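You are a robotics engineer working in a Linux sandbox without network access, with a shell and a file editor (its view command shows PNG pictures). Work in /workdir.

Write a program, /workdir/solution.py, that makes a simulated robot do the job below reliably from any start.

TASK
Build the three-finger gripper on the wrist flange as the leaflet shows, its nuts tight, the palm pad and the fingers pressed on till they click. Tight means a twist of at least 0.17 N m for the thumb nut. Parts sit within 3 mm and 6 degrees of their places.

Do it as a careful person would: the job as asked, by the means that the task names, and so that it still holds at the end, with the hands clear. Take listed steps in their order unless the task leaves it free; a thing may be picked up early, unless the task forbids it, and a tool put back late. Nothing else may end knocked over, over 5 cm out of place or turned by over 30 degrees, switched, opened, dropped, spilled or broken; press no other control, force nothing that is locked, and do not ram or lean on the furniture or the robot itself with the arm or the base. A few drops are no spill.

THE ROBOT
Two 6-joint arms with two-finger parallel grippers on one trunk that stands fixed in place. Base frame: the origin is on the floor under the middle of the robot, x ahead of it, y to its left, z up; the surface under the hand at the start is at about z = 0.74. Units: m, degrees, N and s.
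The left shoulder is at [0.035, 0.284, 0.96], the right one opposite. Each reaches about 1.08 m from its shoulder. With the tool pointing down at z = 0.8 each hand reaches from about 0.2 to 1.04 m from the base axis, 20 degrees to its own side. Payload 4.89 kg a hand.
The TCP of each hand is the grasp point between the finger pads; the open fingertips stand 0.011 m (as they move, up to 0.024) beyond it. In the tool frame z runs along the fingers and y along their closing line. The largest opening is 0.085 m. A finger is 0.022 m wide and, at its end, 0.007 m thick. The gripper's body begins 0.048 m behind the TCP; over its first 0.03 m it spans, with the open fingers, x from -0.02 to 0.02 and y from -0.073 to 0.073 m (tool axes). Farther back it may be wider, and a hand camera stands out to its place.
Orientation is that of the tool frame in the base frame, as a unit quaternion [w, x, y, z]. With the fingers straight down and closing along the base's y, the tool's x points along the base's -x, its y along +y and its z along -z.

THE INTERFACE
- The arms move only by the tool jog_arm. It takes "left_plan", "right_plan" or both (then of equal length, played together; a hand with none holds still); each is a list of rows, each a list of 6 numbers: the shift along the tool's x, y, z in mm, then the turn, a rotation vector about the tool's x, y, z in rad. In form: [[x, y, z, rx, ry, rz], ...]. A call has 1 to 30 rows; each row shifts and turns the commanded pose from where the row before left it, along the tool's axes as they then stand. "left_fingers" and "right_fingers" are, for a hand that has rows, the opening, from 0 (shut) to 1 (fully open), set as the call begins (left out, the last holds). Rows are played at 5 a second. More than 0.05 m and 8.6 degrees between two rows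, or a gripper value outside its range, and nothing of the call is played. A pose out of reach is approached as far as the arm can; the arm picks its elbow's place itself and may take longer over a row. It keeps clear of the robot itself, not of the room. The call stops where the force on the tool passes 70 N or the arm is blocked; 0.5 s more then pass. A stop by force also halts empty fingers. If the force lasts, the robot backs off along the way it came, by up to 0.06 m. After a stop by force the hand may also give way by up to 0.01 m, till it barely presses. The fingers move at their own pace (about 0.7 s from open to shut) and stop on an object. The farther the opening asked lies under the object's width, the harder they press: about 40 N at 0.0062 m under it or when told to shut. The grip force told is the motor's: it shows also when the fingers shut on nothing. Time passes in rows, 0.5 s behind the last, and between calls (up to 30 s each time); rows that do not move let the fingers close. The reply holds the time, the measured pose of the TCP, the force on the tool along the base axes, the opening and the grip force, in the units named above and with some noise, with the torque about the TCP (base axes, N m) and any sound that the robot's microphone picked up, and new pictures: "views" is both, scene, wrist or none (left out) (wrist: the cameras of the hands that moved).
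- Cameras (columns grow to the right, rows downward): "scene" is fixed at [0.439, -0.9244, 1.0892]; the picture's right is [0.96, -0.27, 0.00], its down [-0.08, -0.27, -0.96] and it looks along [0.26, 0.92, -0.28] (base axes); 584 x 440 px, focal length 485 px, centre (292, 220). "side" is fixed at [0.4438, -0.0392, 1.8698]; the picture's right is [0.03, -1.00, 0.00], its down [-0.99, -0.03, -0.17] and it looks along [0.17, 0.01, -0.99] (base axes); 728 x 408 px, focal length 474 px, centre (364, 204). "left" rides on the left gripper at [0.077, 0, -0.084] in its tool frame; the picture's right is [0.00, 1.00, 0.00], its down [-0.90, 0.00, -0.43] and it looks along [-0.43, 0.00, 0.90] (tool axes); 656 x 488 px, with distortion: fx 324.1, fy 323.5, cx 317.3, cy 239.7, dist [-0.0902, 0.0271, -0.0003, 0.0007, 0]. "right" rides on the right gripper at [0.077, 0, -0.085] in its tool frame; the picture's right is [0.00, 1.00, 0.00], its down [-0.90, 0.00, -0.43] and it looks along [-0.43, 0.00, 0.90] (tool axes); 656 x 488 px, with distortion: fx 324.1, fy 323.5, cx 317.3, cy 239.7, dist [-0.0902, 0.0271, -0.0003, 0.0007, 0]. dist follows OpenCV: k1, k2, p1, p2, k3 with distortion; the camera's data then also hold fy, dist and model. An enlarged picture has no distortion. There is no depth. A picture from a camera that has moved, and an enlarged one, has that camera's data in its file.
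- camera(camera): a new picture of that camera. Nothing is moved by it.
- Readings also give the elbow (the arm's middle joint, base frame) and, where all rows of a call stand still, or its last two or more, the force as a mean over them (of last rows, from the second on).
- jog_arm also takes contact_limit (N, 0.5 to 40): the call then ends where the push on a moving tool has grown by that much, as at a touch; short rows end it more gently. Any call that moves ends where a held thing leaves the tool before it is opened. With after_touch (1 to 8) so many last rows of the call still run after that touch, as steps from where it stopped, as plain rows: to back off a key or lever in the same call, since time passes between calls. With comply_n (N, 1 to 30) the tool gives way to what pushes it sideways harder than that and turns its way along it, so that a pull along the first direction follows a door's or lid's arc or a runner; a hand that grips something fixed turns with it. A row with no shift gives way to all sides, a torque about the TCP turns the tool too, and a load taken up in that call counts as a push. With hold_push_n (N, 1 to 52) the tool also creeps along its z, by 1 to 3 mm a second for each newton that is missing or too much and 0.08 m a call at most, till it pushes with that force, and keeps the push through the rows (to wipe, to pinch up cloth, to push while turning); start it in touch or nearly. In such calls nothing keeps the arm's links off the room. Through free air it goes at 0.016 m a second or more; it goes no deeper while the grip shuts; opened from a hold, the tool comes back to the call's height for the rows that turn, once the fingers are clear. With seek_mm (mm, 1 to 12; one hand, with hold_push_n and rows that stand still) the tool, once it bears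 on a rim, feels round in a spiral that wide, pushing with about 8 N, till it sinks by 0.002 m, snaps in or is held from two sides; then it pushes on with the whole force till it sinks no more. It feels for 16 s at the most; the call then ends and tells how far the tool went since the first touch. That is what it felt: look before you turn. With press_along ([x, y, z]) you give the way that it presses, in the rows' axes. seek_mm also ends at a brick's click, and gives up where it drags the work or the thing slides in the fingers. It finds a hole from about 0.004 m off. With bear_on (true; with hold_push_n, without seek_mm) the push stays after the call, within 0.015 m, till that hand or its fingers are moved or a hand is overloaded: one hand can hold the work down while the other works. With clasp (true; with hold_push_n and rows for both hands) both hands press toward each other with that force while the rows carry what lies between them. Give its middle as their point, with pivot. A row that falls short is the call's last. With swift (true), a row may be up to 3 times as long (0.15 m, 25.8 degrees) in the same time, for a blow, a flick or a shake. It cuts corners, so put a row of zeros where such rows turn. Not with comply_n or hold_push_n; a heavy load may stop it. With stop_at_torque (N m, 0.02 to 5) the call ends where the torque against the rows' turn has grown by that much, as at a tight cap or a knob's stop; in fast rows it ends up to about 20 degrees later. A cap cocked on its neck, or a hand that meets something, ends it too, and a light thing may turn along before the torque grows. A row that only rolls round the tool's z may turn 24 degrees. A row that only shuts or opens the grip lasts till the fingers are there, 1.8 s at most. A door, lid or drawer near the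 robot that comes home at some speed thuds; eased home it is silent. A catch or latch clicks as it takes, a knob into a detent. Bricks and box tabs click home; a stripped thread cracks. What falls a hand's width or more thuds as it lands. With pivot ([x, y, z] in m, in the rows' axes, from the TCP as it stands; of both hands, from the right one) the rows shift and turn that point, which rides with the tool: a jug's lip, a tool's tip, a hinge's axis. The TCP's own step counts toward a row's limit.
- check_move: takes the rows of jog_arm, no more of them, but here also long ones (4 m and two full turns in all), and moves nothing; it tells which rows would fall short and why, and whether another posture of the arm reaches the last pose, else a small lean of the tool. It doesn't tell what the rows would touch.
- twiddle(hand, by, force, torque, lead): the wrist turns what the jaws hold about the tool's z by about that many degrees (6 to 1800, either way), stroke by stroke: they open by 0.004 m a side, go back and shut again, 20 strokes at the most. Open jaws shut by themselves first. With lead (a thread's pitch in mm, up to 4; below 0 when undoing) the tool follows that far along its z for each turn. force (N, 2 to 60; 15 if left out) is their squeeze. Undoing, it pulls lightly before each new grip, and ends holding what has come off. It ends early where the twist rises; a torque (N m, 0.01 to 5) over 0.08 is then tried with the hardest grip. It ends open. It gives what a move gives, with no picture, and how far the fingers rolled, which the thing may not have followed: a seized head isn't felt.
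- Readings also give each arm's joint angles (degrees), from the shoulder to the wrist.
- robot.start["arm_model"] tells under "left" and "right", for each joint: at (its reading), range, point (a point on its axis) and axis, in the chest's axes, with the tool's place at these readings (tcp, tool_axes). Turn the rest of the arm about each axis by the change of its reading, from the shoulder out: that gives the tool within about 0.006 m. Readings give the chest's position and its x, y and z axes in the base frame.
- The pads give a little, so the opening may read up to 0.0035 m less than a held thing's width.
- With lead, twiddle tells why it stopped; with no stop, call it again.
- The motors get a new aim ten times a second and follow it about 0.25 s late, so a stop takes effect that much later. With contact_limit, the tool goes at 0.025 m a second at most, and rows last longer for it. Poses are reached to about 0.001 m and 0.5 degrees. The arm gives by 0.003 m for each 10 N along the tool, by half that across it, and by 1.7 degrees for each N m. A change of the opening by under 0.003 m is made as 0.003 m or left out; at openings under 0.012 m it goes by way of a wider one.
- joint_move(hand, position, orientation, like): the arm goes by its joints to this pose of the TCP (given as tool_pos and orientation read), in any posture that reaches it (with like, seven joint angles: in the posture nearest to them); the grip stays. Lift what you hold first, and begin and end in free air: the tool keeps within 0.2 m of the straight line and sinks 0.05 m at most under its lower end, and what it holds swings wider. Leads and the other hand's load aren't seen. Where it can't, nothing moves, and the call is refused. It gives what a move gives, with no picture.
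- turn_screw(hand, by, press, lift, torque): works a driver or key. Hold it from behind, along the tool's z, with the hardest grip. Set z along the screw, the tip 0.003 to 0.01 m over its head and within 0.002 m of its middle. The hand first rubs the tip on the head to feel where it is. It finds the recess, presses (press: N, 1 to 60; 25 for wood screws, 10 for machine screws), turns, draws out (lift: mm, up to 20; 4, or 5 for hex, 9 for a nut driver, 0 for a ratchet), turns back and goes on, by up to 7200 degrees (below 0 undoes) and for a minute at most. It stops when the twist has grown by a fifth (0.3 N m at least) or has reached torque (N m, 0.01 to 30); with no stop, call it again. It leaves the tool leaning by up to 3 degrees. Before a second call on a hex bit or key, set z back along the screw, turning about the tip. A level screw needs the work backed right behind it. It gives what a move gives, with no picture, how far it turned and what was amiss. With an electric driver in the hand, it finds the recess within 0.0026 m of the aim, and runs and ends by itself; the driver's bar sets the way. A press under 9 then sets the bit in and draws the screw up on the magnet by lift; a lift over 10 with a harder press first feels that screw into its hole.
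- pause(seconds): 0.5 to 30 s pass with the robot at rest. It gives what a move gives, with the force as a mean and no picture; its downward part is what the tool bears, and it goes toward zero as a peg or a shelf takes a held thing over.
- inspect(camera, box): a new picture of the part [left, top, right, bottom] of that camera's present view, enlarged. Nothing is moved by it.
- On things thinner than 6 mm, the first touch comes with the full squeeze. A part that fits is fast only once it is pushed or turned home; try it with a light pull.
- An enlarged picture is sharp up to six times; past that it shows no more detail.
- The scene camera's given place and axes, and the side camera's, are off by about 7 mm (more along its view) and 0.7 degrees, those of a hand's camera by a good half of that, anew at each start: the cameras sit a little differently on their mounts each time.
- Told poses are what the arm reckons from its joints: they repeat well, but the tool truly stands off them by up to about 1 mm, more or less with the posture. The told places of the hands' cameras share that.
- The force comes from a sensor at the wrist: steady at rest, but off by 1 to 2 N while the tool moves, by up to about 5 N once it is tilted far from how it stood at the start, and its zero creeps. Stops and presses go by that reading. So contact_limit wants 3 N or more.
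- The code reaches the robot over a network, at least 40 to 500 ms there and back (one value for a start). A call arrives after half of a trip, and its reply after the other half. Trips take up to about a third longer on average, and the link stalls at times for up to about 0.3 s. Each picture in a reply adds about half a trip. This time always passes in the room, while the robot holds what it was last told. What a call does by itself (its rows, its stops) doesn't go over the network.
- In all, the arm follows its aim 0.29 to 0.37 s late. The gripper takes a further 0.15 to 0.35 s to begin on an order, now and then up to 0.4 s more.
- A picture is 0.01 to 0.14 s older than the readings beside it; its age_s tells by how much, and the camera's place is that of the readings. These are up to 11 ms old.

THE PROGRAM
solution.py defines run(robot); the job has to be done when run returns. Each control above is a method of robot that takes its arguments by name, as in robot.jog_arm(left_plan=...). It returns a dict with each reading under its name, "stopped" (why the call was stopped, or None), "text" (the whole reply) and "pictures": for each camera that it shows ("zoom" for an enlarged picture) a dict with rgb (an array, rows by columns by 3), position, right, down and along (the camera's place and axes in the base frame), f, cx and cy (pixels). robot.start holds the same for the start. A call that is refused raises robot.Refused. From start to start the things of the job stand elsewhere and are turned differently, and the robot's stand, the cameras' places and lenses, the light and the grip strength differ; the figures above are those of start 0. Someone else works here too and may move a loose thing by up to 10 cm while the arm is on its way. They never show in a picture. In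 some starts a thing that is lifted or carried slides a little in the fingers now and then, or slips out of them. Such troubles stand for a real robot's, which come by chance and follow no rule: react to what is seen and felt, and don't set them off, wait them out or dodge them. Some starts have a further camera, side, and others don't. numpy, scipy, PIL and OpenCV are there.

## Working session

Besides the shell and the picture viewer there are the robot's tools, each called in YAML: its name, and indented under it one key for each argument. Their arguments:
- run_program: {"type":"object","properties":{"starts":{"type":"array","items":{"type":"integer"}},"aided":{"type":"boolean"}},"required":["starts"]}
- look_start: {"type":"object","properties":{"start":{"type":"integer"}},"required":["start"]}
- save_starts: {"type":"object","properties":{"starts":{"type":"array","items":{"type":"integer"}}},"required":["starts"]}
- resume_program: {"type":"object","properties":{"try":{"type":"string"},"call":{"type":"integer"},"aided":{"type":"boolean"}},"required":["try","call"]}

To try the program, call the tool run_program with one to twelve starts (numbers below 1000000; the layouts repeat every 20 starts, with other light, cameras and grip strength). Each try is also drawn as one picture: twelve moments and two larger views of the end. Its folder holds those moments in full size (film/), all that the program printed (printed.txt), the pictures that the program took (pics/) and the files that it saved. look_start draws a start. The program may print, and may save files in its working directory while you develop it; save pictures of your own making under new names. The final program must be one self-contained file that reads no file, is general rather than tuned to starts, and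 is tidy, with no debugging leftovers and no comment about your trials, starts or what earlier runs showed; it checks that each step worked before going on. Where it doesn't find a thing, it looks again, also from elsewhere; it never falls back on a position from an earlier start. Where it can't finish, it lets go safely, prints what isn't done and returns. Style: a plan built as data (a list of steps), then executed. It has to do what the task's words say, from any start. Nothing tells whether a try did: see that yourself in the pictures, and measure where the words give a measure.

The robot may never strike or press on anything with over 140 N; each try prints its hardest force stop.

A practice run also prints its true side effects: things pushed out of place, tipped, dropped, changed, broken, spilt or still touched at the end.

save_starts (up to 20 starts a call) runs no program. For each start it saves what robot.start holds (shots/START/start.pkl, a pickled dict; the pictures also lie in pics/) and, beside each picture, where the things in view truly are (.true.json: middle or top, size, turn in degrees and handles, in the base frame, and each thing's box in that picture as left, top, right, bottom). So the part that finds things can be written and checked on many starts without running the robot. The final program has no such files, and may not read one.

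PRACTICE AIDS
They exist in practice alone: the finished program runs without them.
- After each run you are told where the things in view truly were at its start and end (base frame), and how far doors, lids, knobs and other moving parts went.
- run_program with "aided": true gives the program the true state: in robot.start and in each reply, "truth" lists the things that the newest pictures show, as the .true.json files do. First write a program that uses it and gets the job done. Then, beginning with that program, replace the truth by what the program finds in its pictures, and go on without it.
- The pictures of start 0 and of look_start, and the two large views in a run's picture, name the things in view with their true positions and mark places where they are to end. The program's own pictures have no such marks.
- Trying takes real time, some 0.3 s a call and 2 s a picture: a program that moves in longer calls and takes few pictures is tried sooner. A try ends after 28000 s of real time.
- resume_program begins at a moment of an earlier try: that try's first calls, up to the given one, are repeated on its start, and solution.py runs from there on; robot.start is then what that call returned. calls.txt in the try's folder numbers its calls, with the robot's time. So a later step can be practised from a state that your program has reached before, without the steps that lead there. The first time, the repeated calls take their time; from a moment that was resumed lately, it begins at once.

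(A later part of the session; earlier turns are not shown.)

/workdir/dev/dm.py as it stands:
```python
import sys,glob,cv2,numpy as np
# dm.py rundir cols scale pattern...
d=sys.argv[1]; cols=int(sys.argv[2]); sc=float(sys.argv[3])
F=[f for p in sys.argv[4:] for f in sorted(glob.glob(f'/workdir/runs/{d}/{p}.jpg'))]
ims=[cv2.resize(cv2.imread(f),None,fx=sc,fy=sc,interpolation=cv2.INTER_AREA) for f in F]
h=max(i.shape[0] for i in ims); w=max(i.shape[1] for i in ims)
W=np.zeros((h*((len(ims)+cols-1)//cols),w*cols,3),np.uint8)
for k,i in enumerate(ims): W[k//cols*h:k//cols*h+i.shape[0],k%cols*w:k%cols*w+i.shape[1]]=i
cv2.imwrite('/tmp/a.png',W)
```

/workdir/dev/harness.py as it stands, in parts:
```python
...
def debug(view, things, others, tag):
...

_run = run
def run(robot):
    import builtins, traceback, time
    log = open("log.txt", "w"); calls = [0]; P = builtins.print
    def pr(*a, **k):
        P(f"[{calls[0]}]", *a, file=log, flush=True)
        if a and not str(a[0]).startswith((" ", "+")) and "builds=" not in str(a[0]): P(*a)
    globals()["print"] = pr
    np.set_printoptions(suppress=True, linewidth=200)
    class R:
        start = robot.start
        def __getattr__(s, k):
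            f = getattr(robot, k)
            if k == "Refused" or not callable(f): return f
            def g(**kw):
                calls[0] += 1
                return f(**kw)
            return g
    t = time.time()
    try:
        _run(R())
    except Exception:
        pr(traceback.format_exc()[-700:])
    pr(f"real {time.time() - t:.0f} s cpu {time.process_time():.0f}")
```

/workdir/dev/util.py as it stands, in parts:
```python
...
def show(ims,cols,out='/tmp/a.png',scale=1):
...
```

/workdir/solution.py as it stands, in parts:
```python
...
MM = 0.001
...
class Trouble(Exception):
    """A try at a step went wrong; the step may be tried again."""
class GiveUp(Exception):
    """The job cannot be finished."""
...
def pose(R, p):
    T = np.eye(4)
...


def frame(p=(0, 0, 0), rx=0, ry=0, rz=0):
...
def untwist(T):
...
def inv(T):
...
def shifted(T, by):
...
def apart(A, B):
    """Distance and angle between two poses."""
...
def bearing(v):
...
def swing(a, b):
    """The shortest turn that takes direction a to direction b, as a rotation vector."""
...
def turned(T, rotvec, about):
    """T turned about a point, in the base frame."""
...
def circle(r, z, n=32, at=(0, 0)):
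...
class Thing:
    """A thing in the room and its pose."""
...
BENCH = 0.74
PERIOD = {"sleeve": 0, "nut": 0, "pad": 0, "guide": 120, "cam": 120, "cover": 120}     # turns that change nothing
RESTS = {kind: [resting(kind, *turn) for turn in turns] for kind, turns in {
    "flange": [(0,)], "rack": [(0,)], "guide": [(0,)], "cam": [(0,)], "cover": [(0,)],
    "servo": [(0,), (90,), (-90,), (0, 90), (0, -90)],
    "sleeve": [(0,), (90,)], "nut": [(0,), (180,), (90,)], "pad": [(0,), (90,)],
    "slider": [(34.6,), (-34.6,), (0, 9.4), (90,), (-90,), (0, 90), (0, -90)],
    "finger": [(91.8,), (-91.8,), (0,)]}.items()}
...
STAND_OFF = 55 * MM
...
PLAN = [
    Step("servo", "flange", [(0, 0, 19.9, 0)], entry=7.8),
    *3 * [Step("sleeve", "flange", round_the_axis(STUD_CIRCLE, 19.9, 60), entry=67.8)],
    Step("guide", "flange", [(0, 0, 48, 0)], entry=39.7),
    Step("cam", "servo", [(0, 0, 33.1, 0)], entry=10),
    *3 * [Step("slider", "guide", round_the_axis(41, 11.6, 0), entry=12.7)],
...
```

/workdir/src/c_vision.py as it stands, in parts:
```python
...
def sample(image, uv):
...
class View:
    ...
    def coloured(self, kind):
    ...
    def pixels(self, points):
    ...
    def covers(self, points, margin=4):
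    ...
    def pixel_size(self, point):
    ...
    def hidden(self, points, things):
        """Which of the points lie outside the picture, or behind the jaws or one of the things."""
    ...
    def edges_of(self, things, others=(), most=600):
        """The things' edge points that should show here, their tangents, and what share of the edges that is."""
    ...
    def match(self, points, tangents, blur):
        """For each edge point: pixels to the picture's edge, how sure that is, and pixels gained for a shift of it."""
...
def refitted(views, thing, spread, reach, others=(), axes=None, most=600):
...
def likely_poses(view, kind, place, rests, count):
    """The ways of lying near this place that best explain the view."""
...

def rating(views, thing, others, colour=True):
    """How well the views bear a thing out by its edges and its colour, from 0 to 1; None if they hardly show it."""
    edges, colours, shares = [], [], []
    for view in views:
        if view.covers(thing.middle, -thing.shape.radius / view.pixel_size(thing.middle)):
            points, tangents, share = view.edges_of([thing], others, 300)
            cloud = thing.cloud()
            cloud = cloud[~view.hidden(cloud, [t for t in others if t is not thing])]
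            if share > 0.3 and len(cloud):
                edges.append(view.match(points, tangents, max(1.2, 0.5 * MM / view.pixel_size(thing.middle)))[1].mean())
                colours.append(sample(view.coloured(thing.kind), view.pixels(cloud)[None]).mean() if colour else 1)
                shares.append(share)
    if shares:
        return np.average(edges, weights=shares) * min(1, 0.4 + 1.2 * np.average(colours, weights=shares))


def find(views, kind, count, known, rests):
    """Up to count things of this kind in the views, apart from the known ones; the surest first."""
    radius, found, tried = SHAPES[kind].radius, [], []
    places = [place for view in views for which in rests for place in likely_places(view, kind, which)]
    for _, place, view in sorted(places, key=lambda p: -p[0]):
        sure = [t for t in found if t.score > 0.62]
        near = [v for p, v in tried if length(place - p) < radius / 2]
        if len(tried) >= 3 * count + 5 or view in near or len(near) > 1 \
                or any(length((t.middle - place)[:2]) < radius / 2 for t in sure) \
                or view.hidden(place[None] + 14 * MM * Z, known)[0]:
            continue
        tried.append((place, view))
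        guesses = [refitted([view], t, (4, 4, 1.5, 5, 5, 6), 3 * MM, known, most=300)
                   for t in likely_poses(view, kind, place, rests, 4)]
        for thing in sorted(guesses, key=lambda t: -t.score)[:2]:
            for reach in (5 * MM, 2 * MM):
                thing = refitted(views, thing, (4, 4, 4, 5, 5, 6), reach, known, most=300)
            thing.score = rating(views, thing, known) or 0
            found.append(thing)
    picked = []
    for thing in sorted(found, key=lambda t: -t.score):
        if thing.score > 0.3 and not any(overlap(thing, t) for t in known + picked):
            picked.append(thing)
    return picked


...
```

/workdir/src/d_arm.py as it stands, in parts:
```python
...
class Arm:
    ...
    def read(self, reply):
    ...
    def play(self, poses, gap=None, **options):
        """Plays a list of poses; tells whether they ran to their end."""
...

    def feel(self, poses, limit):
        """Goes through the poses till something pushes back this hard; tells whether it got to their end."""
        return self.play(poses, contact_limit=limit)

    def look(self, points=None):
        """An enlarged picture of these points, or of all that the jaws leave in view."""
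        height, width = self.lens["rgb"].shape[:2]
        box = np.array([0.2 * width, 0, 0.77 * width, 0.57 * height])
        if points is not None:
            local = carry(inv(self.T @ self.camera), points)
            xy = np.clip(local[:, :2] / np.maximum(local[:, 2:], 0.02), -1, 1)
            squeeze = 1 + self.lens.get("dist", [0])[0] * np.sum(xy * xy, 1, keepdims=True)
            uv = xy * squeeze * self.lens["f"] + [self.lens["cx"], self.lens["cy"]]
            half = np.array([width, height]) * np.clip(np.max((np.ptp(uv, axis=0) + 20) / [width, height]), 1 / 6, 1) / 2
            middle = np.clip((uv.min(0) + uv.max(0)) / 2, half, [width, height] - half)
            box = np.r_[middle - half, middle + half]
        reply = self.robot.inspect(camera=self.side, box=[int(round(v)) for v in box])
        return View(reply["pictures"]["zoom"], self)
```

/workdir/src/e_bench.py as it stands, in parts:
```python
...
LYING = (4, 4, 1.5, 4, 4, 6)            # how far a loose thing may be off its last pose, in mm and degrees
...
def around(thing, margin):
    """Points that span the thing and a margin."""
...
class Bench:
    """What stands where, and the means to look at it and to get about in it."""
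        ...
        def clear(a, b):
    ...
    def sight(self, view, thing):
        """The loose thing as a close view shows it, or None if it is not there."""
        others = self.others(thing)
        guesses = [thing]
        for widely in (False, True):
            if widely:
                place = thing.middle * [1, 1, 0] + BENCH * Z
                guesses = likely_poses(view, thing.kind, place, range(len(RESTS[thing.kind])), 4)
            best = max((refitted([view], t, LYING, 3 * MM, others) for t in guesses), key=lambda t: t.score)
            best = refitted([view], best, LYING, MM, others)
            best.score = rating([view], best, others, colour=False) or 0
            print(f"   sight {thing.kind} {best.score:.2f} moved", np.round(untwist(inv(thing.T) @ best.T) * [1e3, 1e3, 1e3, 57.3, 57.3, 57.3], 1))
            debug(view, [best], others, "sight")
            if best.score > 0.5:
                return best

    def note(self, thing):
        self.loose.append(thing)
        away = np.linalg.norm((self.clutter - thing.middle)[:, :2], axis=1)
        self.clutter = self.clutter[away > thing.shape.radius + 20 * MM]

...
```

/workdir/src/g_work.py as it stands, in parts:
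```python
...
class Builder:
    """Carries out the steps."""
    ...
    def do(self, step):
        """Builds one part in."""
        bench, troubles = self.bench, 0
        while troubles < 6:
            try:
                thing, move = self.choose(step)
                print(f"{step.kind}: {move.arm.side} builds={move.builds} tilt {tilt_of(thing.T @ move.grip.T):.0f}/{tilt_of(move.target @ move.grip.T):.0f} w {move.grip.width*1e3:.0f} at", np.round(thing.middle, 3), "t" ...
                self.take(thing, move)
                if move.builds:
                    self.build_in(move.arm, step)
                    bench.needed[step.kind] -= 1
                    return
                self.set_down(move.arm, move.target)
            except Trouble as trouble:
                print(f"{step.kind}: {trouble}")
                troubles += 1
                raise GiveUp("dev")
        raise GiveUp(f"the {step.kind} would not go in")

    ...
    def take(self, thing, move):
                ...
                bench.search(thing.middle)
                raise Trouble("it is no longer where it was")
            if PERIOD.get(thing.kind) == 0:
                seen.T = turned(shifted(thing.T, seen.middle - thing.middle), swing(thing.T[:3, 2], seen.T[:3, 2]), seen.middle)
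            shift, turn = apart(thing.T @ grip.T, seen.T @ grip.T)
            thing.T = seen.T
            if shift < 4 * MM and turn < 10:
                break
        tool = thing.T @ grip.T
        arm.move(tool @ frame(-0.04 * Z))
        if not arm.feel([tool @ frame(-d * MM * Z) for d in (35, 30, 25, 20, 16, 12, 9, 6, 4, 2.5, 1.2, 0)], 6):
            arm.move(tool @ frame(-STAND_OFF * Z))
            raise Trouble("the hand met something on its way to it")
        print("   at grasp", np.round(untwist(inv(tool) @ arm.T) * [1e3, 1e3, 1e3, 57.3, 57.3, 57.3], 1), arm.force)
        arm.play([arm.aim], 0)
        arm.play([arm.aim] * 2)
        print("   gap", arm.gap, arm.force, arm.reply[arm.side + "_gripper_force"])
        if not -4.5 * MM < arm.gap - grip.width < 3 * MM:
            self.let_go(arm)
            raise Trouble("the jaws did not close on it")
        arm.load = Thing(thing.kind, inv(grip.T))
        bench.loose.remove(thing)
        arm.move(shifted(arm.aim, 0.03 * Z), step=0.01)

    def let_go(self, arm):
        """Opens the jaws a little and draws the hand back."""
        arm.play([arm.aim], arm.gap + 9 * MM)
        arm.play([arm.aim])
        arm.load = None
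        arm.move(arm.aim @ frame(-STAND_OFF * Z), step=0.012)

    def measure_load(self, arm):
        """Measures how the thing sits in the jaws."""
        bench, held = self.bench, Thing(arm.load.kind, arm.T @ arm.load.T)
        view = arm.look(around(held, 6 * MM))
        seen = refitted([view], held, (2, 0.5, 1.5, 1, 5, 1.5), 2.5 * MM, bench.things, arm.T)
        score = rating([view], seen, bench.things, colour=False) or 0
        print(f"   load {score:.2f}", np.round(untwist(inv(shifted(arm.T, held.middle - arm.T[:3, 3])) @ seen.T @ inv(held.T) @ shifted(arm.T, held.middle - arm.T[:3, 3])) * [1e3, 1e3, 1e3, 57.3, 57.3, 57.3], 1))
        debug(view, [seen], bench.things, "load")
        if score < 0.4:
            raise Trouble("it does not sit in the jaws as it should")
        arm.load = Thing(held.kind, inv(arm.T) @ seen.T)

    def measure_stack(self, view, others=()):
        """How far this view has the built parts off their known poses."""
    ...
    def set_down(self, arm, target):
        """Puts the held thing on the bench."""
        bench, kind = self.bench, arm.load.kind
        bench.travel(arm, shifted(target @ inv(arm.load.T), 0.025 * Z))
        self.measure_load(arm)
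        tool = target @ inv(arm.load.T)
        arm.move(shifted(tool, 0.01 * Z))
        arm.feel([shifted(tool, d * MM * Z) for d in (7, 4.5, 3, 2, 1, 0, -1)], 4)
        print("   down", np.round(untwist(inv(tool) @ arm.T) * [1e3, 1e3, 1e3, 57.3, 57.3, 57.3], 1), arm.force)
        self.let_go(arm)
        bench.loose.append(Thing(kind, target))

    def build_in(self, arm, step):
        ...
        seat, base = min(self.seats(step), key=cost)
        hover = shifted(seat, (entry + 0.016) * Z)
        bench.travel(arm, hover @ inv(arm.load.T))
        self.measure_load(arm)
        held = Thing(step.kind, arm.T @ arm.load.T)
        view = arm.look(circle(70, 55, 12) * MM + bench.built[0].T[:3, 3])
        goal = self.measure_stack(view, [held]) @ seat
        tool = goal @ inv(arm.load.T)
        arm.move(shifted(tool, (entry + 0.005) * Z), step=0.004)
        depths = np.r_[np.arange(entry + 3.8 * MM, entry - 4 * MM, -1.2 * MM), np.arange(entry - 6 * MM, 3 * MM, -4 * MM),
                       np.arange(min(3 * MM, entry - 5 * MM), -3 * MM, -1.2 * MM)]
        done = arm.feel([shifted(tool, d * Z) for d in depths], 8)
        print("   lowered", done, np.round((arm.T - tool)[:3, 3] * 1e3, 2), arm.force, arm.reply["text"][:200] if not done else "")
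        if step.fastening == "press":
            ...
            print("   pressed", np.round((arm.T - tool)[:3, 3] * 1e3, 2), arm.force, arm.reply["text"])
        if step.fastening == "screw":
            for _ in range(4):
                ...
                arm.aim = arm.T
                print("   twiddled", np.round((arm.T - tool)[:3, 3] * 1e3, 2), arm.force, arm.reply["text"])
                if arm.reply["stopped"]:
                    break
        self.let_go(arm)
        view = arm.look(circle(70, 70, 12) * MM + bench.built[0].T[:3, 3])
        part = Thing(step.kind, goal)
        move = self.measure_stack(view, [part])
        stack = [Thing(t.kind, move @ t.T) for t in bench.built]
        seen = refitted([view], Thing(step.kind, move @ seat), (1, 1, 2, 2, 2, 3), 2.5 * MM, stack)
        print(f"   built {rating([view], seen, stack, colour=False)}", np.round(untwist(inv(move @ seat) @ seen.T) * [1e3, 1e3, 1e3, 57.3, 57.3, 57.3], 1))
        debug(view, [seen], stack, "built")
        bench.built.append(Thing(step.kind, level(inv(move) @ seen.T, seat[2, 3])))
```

View /tmp/a.png

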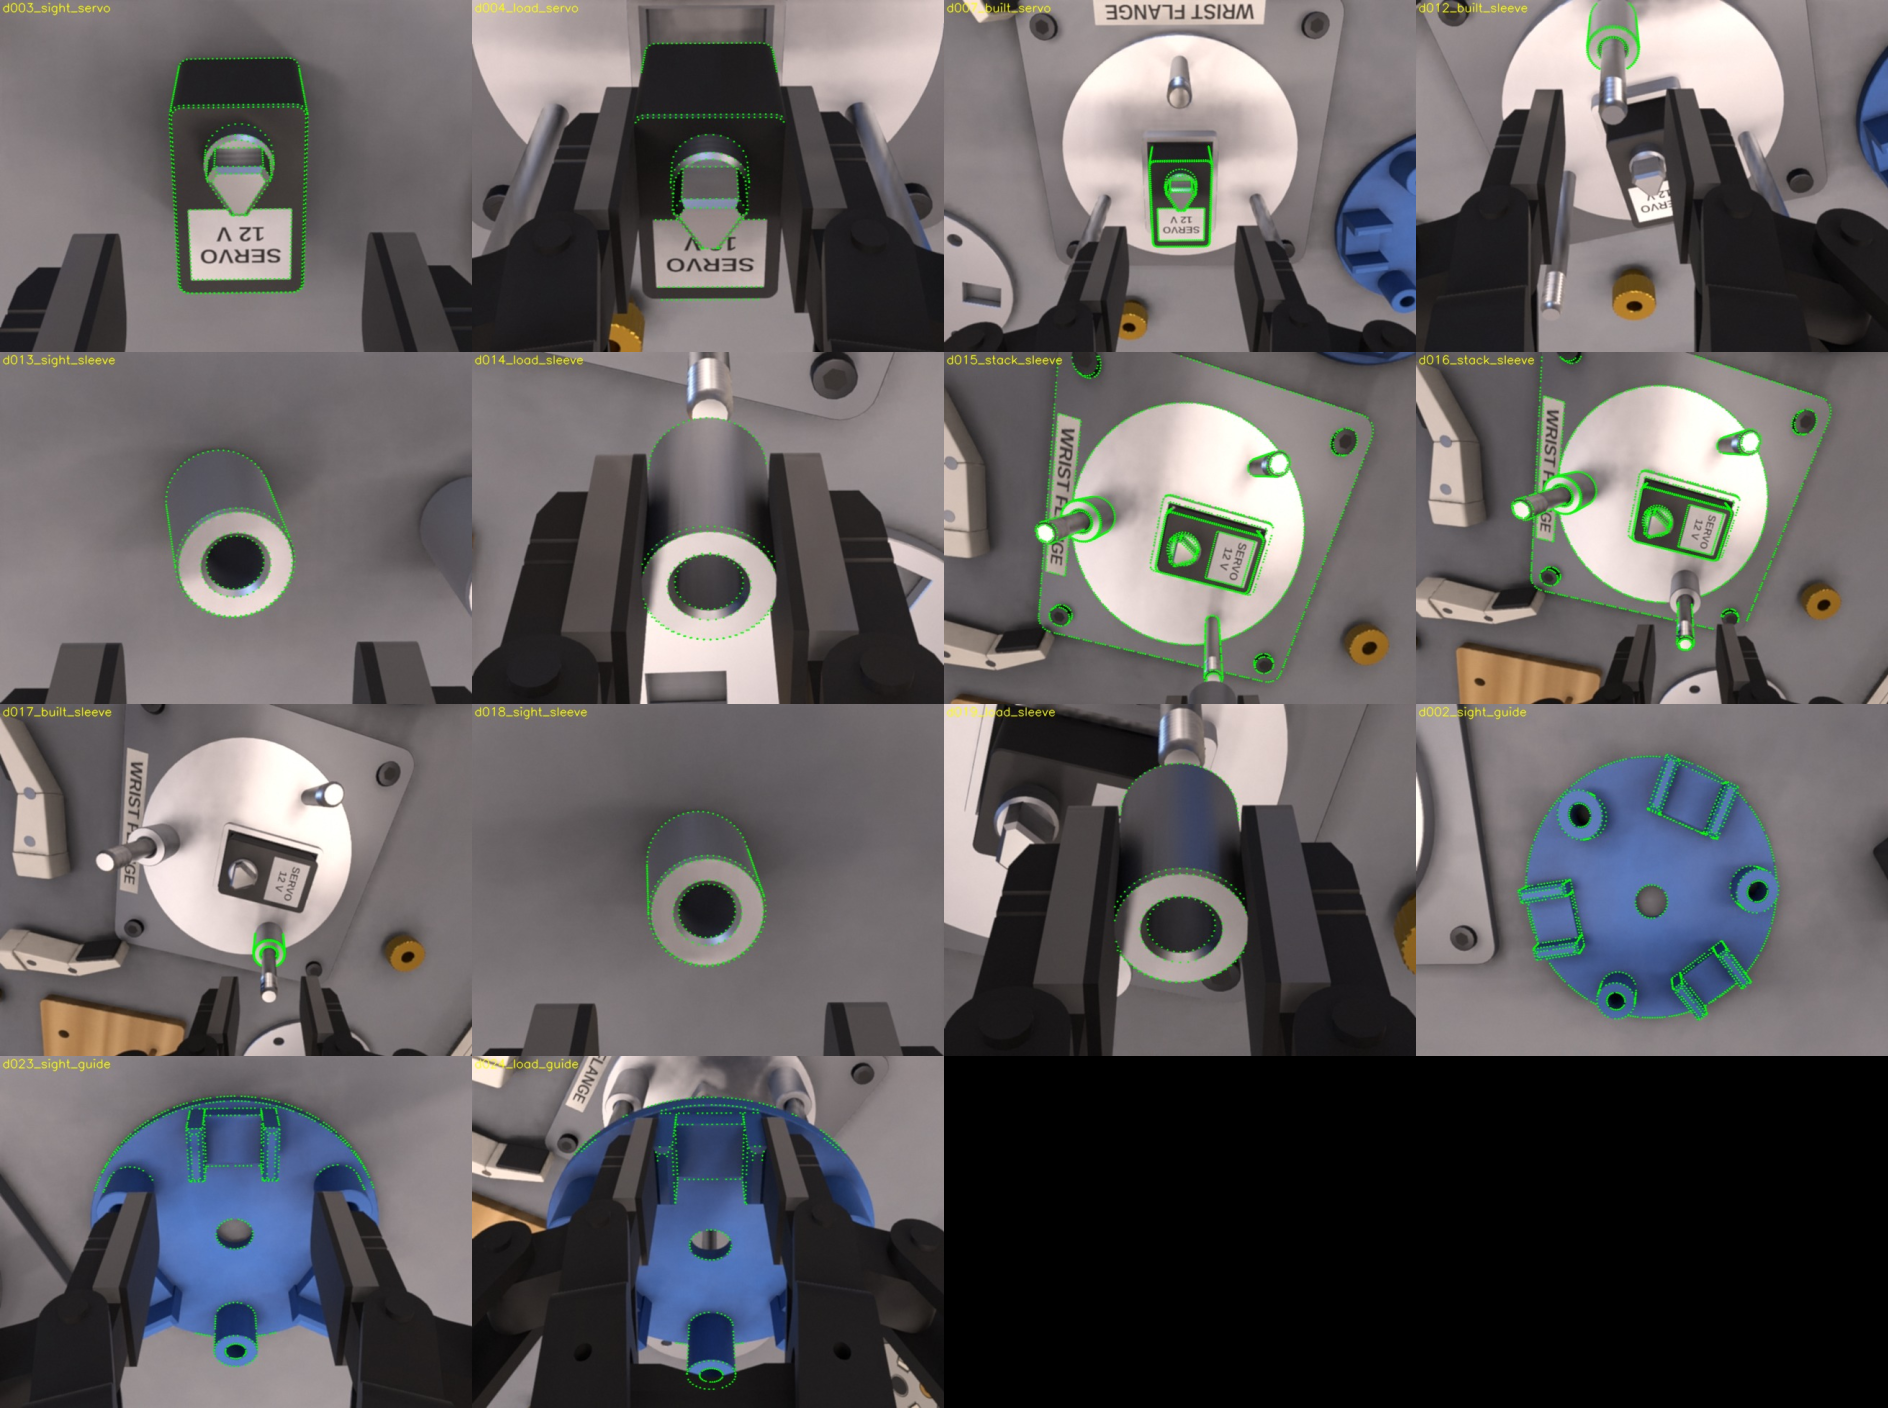

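```bash
cd /workdir; python3 - <<'E'
s=open('src/c_vision.py').read()
a=s.index('def rating('); b=s.index('def find(')
s=s[:a]+'''def edge_score(view, thing, others):
    """How much of the thing's edges the view bears out, and what share of them it should show."""
    points, tangents, share = view.edges_of([thing], others, 400)
    if len(points) < 15:
        return 0.0, 0.0
    return view.match(points, tangents, max(1.2, 0.4 * MM / view.pixel_size(thing.middle)))[1].mean(), share


def rating(views, thing, others):
    """How well the views bear a thing out by its edges and its colour, from 0 to 1; None if they hardly show it."""
    found, cloud, others = [], thing.cloud(), [t for t in others if t is not thing]
    for view in views:
        if view.covers(cloud).any():
            edges, share = edge_score(view, thing, others)
            shown = cloud[~view.hidden(cloud, others)]
            if share > 0.3 and len(shown):
                found.append((edges, sample(view.coloured(thing.kind), view.pixels(shown)[None]).mean(), share))
    if found:
        edges, colour, _ = np.average(found, 0, np.array(found)[:, 2])
        return edges * min(1, 0.4 + 1.2 * colour)


def examined(view, thing, spread, others, axes=None, reach=3 * MM):
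    """The thing as it fits one close view best, with its score."""
    seen = refitted([view], thing, spread, reach, others, axes)
    seen.score = edge_score(view, seen, [t for t in others if t is not thing])[0]
    return seen


def laid_flat(thing):
    """The thing moved into the nearest pose in which it rests on the bare bench."""
    round_ = PERIOD.get(thing.kind) == 0
    up = thing.T[2, :3]
    rest = max(RESTS[thing.kind], key=lambda r: -abs(r[2, 2] - up[2]) if round_ else r[2, :3] @ up)
    if round_ and abs(rest[2, 2]) < 0.9:
        rest = rest @ frame(rz=bearing(rest[2, :3]) - bearing(up))
    T = turned(thing.T, swing(thing.T[:3, :3] @ rest[2, :3], Z), thing.middle)
    return Thing(thing.kind, shifted(T, (BENCH + rest[2, 3] - T[2, 3]) * Z), thing.score)


'''+s[b:]
open('src/c_vision.py','w').write(s)

s=open('src/e_bench.py').read()
a=s.index('        others = self.others(thing)\n        guesses'); b=s.index('    def note(')
s=s[:a]+'''        others, guesses = self.others(thing), [thing]
        for widely in (False, True):
            if widely:
                place = thing.middle * [1, 1, 0] + BENCH * Z
                guesses = likely_poses(view, thing.kind, place, range(len(RESTS[thing.kind])), 4)
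            free = max((examined(view, t, LYING, others) for t in guesses), key=lambda t: t.score)
            free = examined(view, free, LYING, others, reach=MM)
            flat = examined(view, laid_flat(free), (4, 4, 0.05, 0.03, 0.03, 6), others, reach=1.5 * MM)
            best = flat if flat.score > free.score - 0.04 and apart(flat.T, free.T)[0] < 3 * MM else free
            print(f"   sight {thing.kind} {free.score:.2f} flat {flat.score:.2f} moved", six(inv(thing.T) @ best.T), "free-flat", six(inv(flat.T) @ free.T))
            debug(view, [best], others, "sight")
            if best.score > 0.58:
                return best

'''+s[b:]
open('src/e_bench.py','w').write(s)

s=open('src/d_arm.py').read()
a=s.index('    def feel('); b=s.index('    def look(')
s=s[:a]+'''    def feel(self, goal, back, distances, limit):
        """Nears the goal by these distances (mm) till something pushes back this hard; tells whether the way was free."""
        free = self.play([shifted(goal, d * MM * back) for d in distances], contact_limit=limit)
        self.aim = self.T
        return free

    def push(self, force, seconds, **options):
        """Presses straight down for a while."""
        self.play([self.aim] * round(5 * seconds), hold_push_n=force, press_along=(-self.T[2, :3]).tolist(), **options)
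        self.aim = self.T

'''+s[b:]
open('src/d_arm.py','w').write(s)

s=open('src/g_work.py').read()
a=s.index("        tool = thing.T @ grip.T\n        arm.move("); b=s.index("        arm.play([arm.aim], 0)")
s=s[:a]+'''        tool = thing.T @ grip.T
        arm.move(tool @ frame(-0.04 * Z))
        if not all(arm.feel(tool, -tool[:3, 2], d, 6) for d in ((35, 30, 25, 20, 15, 12.5, 10, 7.5), (5, 2.5, 0))):
            arm.move(tool @ frame(-STAND_OFF * Z))
            raise Trouble("the hand met something on its way to it")
        print("   at grasp", six(inv(tool) @ arm.T))
'''+s[b:]
s=s.replace("        arm.play([arm.aim] * 2)\n","        arm.play([arm.aim])\n")
s=s.replace('''        print("   gap", arm.gap, arm.force, arm.reply[arm.side + "_gripper_force"])
''','''        print("   gap", arm.gap, arm.force)
''')
a=s.index("        seen = refitted([view], held"); b=s.index("        debug(view, [seen], bench.things, \"load\")")
s=s[:a]+'''        seen = examined(view, held, (2, 0.5, 1.5, 1, 5, 1.5), bench.things, arm.T, 2.5 * MM)
        axes = pose(arm.T[:3, :3], held.middle)
        print(f"   load {seen.score:.2f}", six(inv(axes) @ seen.T @ inv(held.T) @ axes))
'''+s[b:]
s=s.replace("        if score < 0.4:","        if seen.score < 0.5:")
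a=s.index("        arm.move(shifted(tool, 0.01 * Z))"); b=s.index("        self.let_go(arm)\n        bench.loose.append")
s=s[:a]+'''        if arm.feel(tool, Z, (20, 15, 10, 7.5, 5), 5):
            arm.feel(tool, Z, (2.5, 0, -0.7), 4)
        print("   down", six(inv(tool) @ arm.T), arm.force)
'''+s[b:]
a=s.index("        arm.move(shifted(tool, (entry + 0.005)"); b=s.index('        if step.fastening == "screw"')
s=s[:a]+'''        def state(tag):
            print("   " + tag, np.round((arm.T - tool)[:3, 3] * 1e3, 2), round(apart(arm.T, tool)[1], 1), arm.force, arm.gap, extra(arm.reply))
        arm.feel(tool, Z, step.entry + np.array([13, 10.5, 8, 5.5, 3]), 6)
        state("over")
        arm.feel(tool, Z, [*np.arange(step.entry + 0.5, step.entry - 5, -2.5), *np.arange(step.entry - 7, 4, -4.5), 1], 6)
        state("lowered")
        arm.push(10, 1.6, comply_n=3)
        state("pushed")
        if step.fastening == "press":
            arm.push(32, 3)
            state("pressed")
'''+s[b:]
s=s.replace('''                print("   twiddled", np.round((arm.T - tool)[:3, 3] * 1e3, 2), arm.force, arm.reply["text"])
''','''                state("twiddled")
''')
a=s.index("        view = arm.look(circle(70, 70, 12)")
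s=s[:a]+'''        part = Thing(step.kind, goal)
        view = arm.look(np.r_[circle(65, 60, 12) * MM + bench.built[0].T[:3, 3], around(part, 5 * MM)])
        move = self.measure_stack(view, [part])
        stack = [Thing(t.kind, move @ t.T) for t in bench.built]
        seen = examined(view, Thing(step.kind, move @ seat), (0.15, 0.15, 4, 1, 1, 3), stack)
        flat = examined(view, Thing(step.kind, move @ seat), (0.6, 0.6, 0.02, 0.02, 0.02, 3), stack, reach=1.5 * MM)
        print(f"   built {seen.score:.2f}", six(inv(move @ seat) @ seen.T), f"flat {flat.score:.2f}", six(inv(move @ seat) @ flat.T))
        debug(view, [seen], stack, "built")
        bench.built.append(Thing(step.kind, inv(move) @ flat.T))
'''
s=s.replace('''                raise GiveUp("dev")
''','''                if arm_loaded(bench): raise GiveUp("dev")
''')
open('src/g_work.py','w').write(s)
s=open('dev/harness.py').read()
s=s.replace('''_run = run
''','''def six(T): return " ".join(f"{v:.1f}" for v in untwist(T) * [1e3, 1e3, 1e3, 57.3, 57.3, 57.3])
def arm_loaded(b): return any(a.load for a in b.arms)
def extra(r):
    return " | ".join(l for l in r["text"].split("\\n") if l and not l.startswith(("left_", "right_", "clock", "chest")))[:400]

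RESUME = None
_run = run
''')
s=s.replace('''    t = time.time()
    try:
        _run(R())
    except Exception:
        pr(traceback.format_exc()[-700:])
''','''    t = time.time()
    import pickle, base64, zlib
    do = Builder.do
    def T3(L): return [(t.kind, t.T, t.score) for t in L]
    def saving(s, step):
        b = s.bench
        if sum(t.kind == step.kind for t in b.built) >= sum(p.kind == step.kind for p in PLAN): return
        if RESUME and skip[0] > 0: skip[0] -= 1; return
        pickle.dump(dict(calls=calls[0], start={k: v for k, v in start.items() if k != "pictures"}, lens={a.side: {**a.lens, "rgb": a.lens["rgb"] * 0} for a in b.arms},
                         arms=[(a.camera, a.grey, a.aim) for a in b.arms], needed=dict(b.needed), clutter=b.clutter, top=b.top,
                         things=[T3(b.fixtures), T3(b.built), T3(b.loose)]), open(f"ck{calls[0]}.pkl", "wb"))
        do(s, step)
    Builder.do = saving
    start = robot.start; skip = [0]
    if RESUME:
        st = pickle.loads(zlib.decompress(base64.b64decode(RESUME))); calls[0] = st["calls"]
        start = R.start = {**st["start"], **robot.start, "pictures": st["lens"]}
        def survey(b):
            for a, (a.camera, a.grey, a.aim) in zip(b.arms, st["arms"]): pass
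            b.needed.clear(); b.needed.update(st["needed"]); b.clutter, b.top = st["clutter"], st["top"]
            b.fixtures, b.built, b.loose = ([Thing(*x) for x in L] for L in st["things"])
            kinds = [t.kind for t in b.built]
            skip[0] = sum(n for k, n in Counter(kinds[1:]).items() if n < sum(p.kind == k for p in PLAN))
        Bench.survey = survey
    try:
        _run(R())
    except Exception:
        pr(traceback.format_exc()[-400:])
''')
open('dev/harness.py','w').write(s)
E
cat > dev/resume.sh <<'E'
#!/bin/bash
# resume.sh rundir call
cd /workdir; dev/build.sh dev/harness.py
python3 - "$@" <<'P'
import sys,base64,zlib
b=base64.b64encode(zlib.compress(open(f'/workdir/runs/{sys.argv[1]}/ck{sys.argv[2]}.pkl','rb').read())).decode()
s=open('/workdir/solution.py').read().replace('RESUME = None',f'RESUME = "{b}"'); open('/workdir/solution.py','w').write(s)
P
E
chmod +x dev/resume.sh; grep -v '^ \|^Trace\|^$' runs/013_start39/log.txt | cut -c1-160 | grep -v '^left' | tail -12; dev/build.sh dev/harness.py
```

```text
[74]    lowered True [ 0.46 -0.56  0.27] [-0.7  0.7  3.8] 
[78]    stack 0.75 [ 0.97  1.25 -0.17]
[78]    built 0.8167919680464719 [-0.5 -0.3  0.9  0.3  0.3  0.2]
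[78] sleeve: left builds=True tilt 0/0 w 18 at [0.535 0.096 0.756] t 129.4 156.8
[80]    sight sleeve 0.36 moved [ 1.9  0.6 -0.8 -2.1  5.3  1.5]
[80]    sight sleeve 0.27 moved [  1.3  -7.8   8.8  41.4 108.7  97.6]
[84] sleeve: it is no longer where it was
[84] Traceback (most recent call last):
<run_path>.Trouble: it is no longer where it was
During handling of the above exception, another exception occurred:
<run_path>.GiveUp: dev
[84] real 166 s cpu 67
```

run_program:
  starts: [20,39]

```text
start 20: the program ran to its end; ended at 1365 s after 386 calls; force stops 0; side effects: gr pad is still touched; picture: runs/014_start20/film.png
truly, at the start (base frame, m): servo motor middle [0.76, 0.278, 0.761], turned -52.0 degrees; spacer sleeve middle [0.648, 0.22, 0.754], turned 179.0 degrees; spacer sleeve middle [0.572, 0.144, 0.754], turned -96.0 degrees; spacer sleeve middle [0.666, 0.262, 0.754], turned 47.0 degrees; guide plate middle [0.773, 0.147, 0.752], turned -172.0 degrees; cam disc middle [0.717, 0.366, 0.749], turned 161.0 degrees; finger slider middle [0.565, -0.4, 0.756], turned 123.0 degrees; finger slider middle [0.965, -0.328, 0.756], turned 94.0 degrees; finger slider middle [0.955, -0.219, 0.756], turned -96.0 degrees; cover plate middle [0.819, -0.183, 0.751], turned -13.0 degrees; thumb nut middle [0.846, -0.044, 0.749], turned -114.0 degrees; thumb nut middle [0.751, -0.381, 0.749], turned 15.0 degrees; thumb nut middle [0.553, -0.161, 0.749], turned -168.0 degrees; palm pad middle [0.84, -0.314, 0.748], turned -80.0 degrees; gripper finger middle [0.6, -0.01, 0.75], turned 98.0 degrees; gripper finger middle [0.619, -0.104, 0.753], turned -82.0 degrees
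truly, at the end (base frame, m): servo motor middle [0.737, -0.01, 0.781], turned -90.0 degrees; spacer sleeve middle [0.678, -0.01, 0.774], turned -180.0 degrees; spacer sleeve middle [0.75, -0.051, 0.774], turned -169.0 degrees; spacer sleeve middle [0.75, 0.032, 0.774], turned -31.0 degrees; guide plate middle [0.725, -0.009, 0.801], turned 150.0 degrees; cam disc middle [0.725, -0.01, 0.803], turned 150.0 degrees; finger slider middle [0.763, -0.009, 0.814], turned -91.0 degrees; finger slider middle [0.707, 0.023, 0.814], turned 30.0 degrees; finger slider middle [0.706, -0.042, 0.814], turned 149.0 degrees; cover plate middle [0.725, -0.01, 0.824], turned 29.0 degrees; thumb nut middle [0.749, -0.051, 0.828], turned -129.0 degrees; thumb nut middle [0.749, 0.032, 0.828], turned -11.0 degrees; thumb nut middle [0.677, -0.01, 0.828], turned 172.0 degrees; palm pad middle [0.724, -0.009, 0.857], turned -83.0 degrees; gripper finger middle [0.6, -0.01, 0.75], turned 98.0 degrees; gripper finger middle [0.619, -0.104, 0.753], turned -82.0 degrees
sleeve: it is no longer where it was
tions))
                      ~~~~~~~~~~~~~~~~~~^^^^^^^^^^^^^^^^^^^^^^^^^^^^^^^^^^^^^^^^^^
  File "solution.py", line 1518, in g
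    return f(**kw)
           ~~~~~~~~~~~~^^
Refused: row 1 steps farther than a row can; nothing moved

real 1232 s cpu 95

start 39: the program ran to its end; ended at 870 s after 339 calls; force stops 0; side effects: none; picture: runs/014_start39/film.png
truly, at the start (base frame, m): servo motor middle [0.729, 0.195, 0.761], turned 14.0 degrees; spacer sleeve middle [0.538, 0.233, 0.754], turned 99.0 degrees; spacer sleeve middle [0.536, 0.096, 0.754], turned 69.0 degrees; spacer sleeve middle [0.463, 0.415, 0.754], turned -137.0 degrees; guide plate middle [0.622, 0.388, 0.752], turned -59.0 degrees; cam disc middle [0.442, 0.322, 0.749], turned 71.0 degrees; finger slider middle [0.787, 0.044, 0.756], turned 136.0 degrees; finger slider middle [0.506, -0.288, 0.756], turned -153.0 degrees; finger slider middle [0.518, 0.012, 0.756], turned -89.0 degrees; cover plate middle [0.701, -0.054, 0.751], turned -174.0 degrees; thumb nut middle [0.766, -0.199, 0.749], turned -40.0 degrees; thumb nut middle [0.644, -0.153, 0.749], turned 166.0 degrees; thumb nut middle [0.774, 0.103, 0.749], turned 2.0 degrees; palm pad middle [0.751, -0.274, 0.748], turned 159.0 degrees; gripper finger middle [0.777, 0.176, 0.75], turned 57.0 degrees; gripper finger middle [0.466, 0.101, 0.75], turned 132.0 degrees
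truly, at the end (base frame, m): servo motor middle [0.637, 0.09, 0.781], turned -90.0 degrees; spacer sleeve middle [0.649, 0.049, 0.774], turned 29.0 degrees; spacer sleeve middle [0.558, -0.036, 0.749], turned 82.0 degrees; spacer sleeve middle [0.649, 0.131, 0.774], turned -84.0 degrees; guide plate middle [0.626, 0.09, 0.801], turned -90.0 degrees; cam disc middle [0.626, 0.09, 0.803], turned 29.0 degrees; finger slider middle [0.607, 0.057, 0.814], turned 150.0 degrees; finger slider middle [0.606, 0.124, 0.814], turned 30.0 degrees; finger slider middle [0.664, 0.09, 0.814], turned -90.0 degrees; cover plate middle [0.626, 0.09, 0.824], turned 150.0 degrees; thumb nut middle [0.672, -0.165, 0.752], turned 27.0 degrees; thumb nut middle [0.649, 0.132, 0.828], turned 135.0 degrees; thumb nut middle [0.649, 0.048, 0.828], turned -23.0 degrees; palm pad middle [0.751, -0.274, 0.748], turned 159.0 degrees; gripper finger middle [0.777, 0.176, 0.75], turned 57.0 degrees; gripper finger middle [0.466, 0.101, 0.75], turned 132.0 degrees
guide: it is no longer where it was
slider: the jaws did not close on it
slider: the jaws did not close on it
nut: the right arm was stopped: stopped in row 8 (right hand): the held thing left the tool; the commanded pose is now the measured one
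t recent call last):
  File "solution.py", line 1545, in run
    _run(R())
    ~~~~^^^^^
  File "solution.py", line 1478, in run
    builder.do(step)
    ~~~~~~~~~~^^^^^^
  File "solution.py", line 1531, in saving
    do(s, step)
    ~~^^^^^^^^^
  File "solution.py", line 1324, in do
    if arm_loaded(bench): raise GiveUp("dev")
                          ^^^^^^^^^^^^^^^^^^^
<run_path>.GiveUp: dev

real 753 s cpu 91
```

```bash
cd /workdir && ls && ls runs | tail -20 && wc -l src/*.py dev/*.py
```

```text
dev
pics
runs
shots
solution.py
src
start0
010_start13
010_start14
010_start15
010_start4
010_start5
010_start6
010_start7
010_start8
010_start9
011_start16
011_start17
011_start18
011_start19
012_start21
012_start22
012_start34
013_start20
013_start39
014_start20
014_start39
   111 src/a_geometry.py
   259 src/b_shapes.py
   328 src/c_vision.py
   139 src/d_arm.py
   269 src/e_bench.py
   172 src/f_grips.py
   174 src/g_work.py
    28 src/h_plan.py
    74 dev/base.py
    83 dev/bundle.py
    23 dev/det.py
     9 dev/dm.py
   102 dev/geo.py
    68 dev/harness.py
  1480 dev/lib.py
    36 dev/models.py
    12 dev/mont.py
    29 dev/plantest.py
    48 dev/util.py
  3444 total
```

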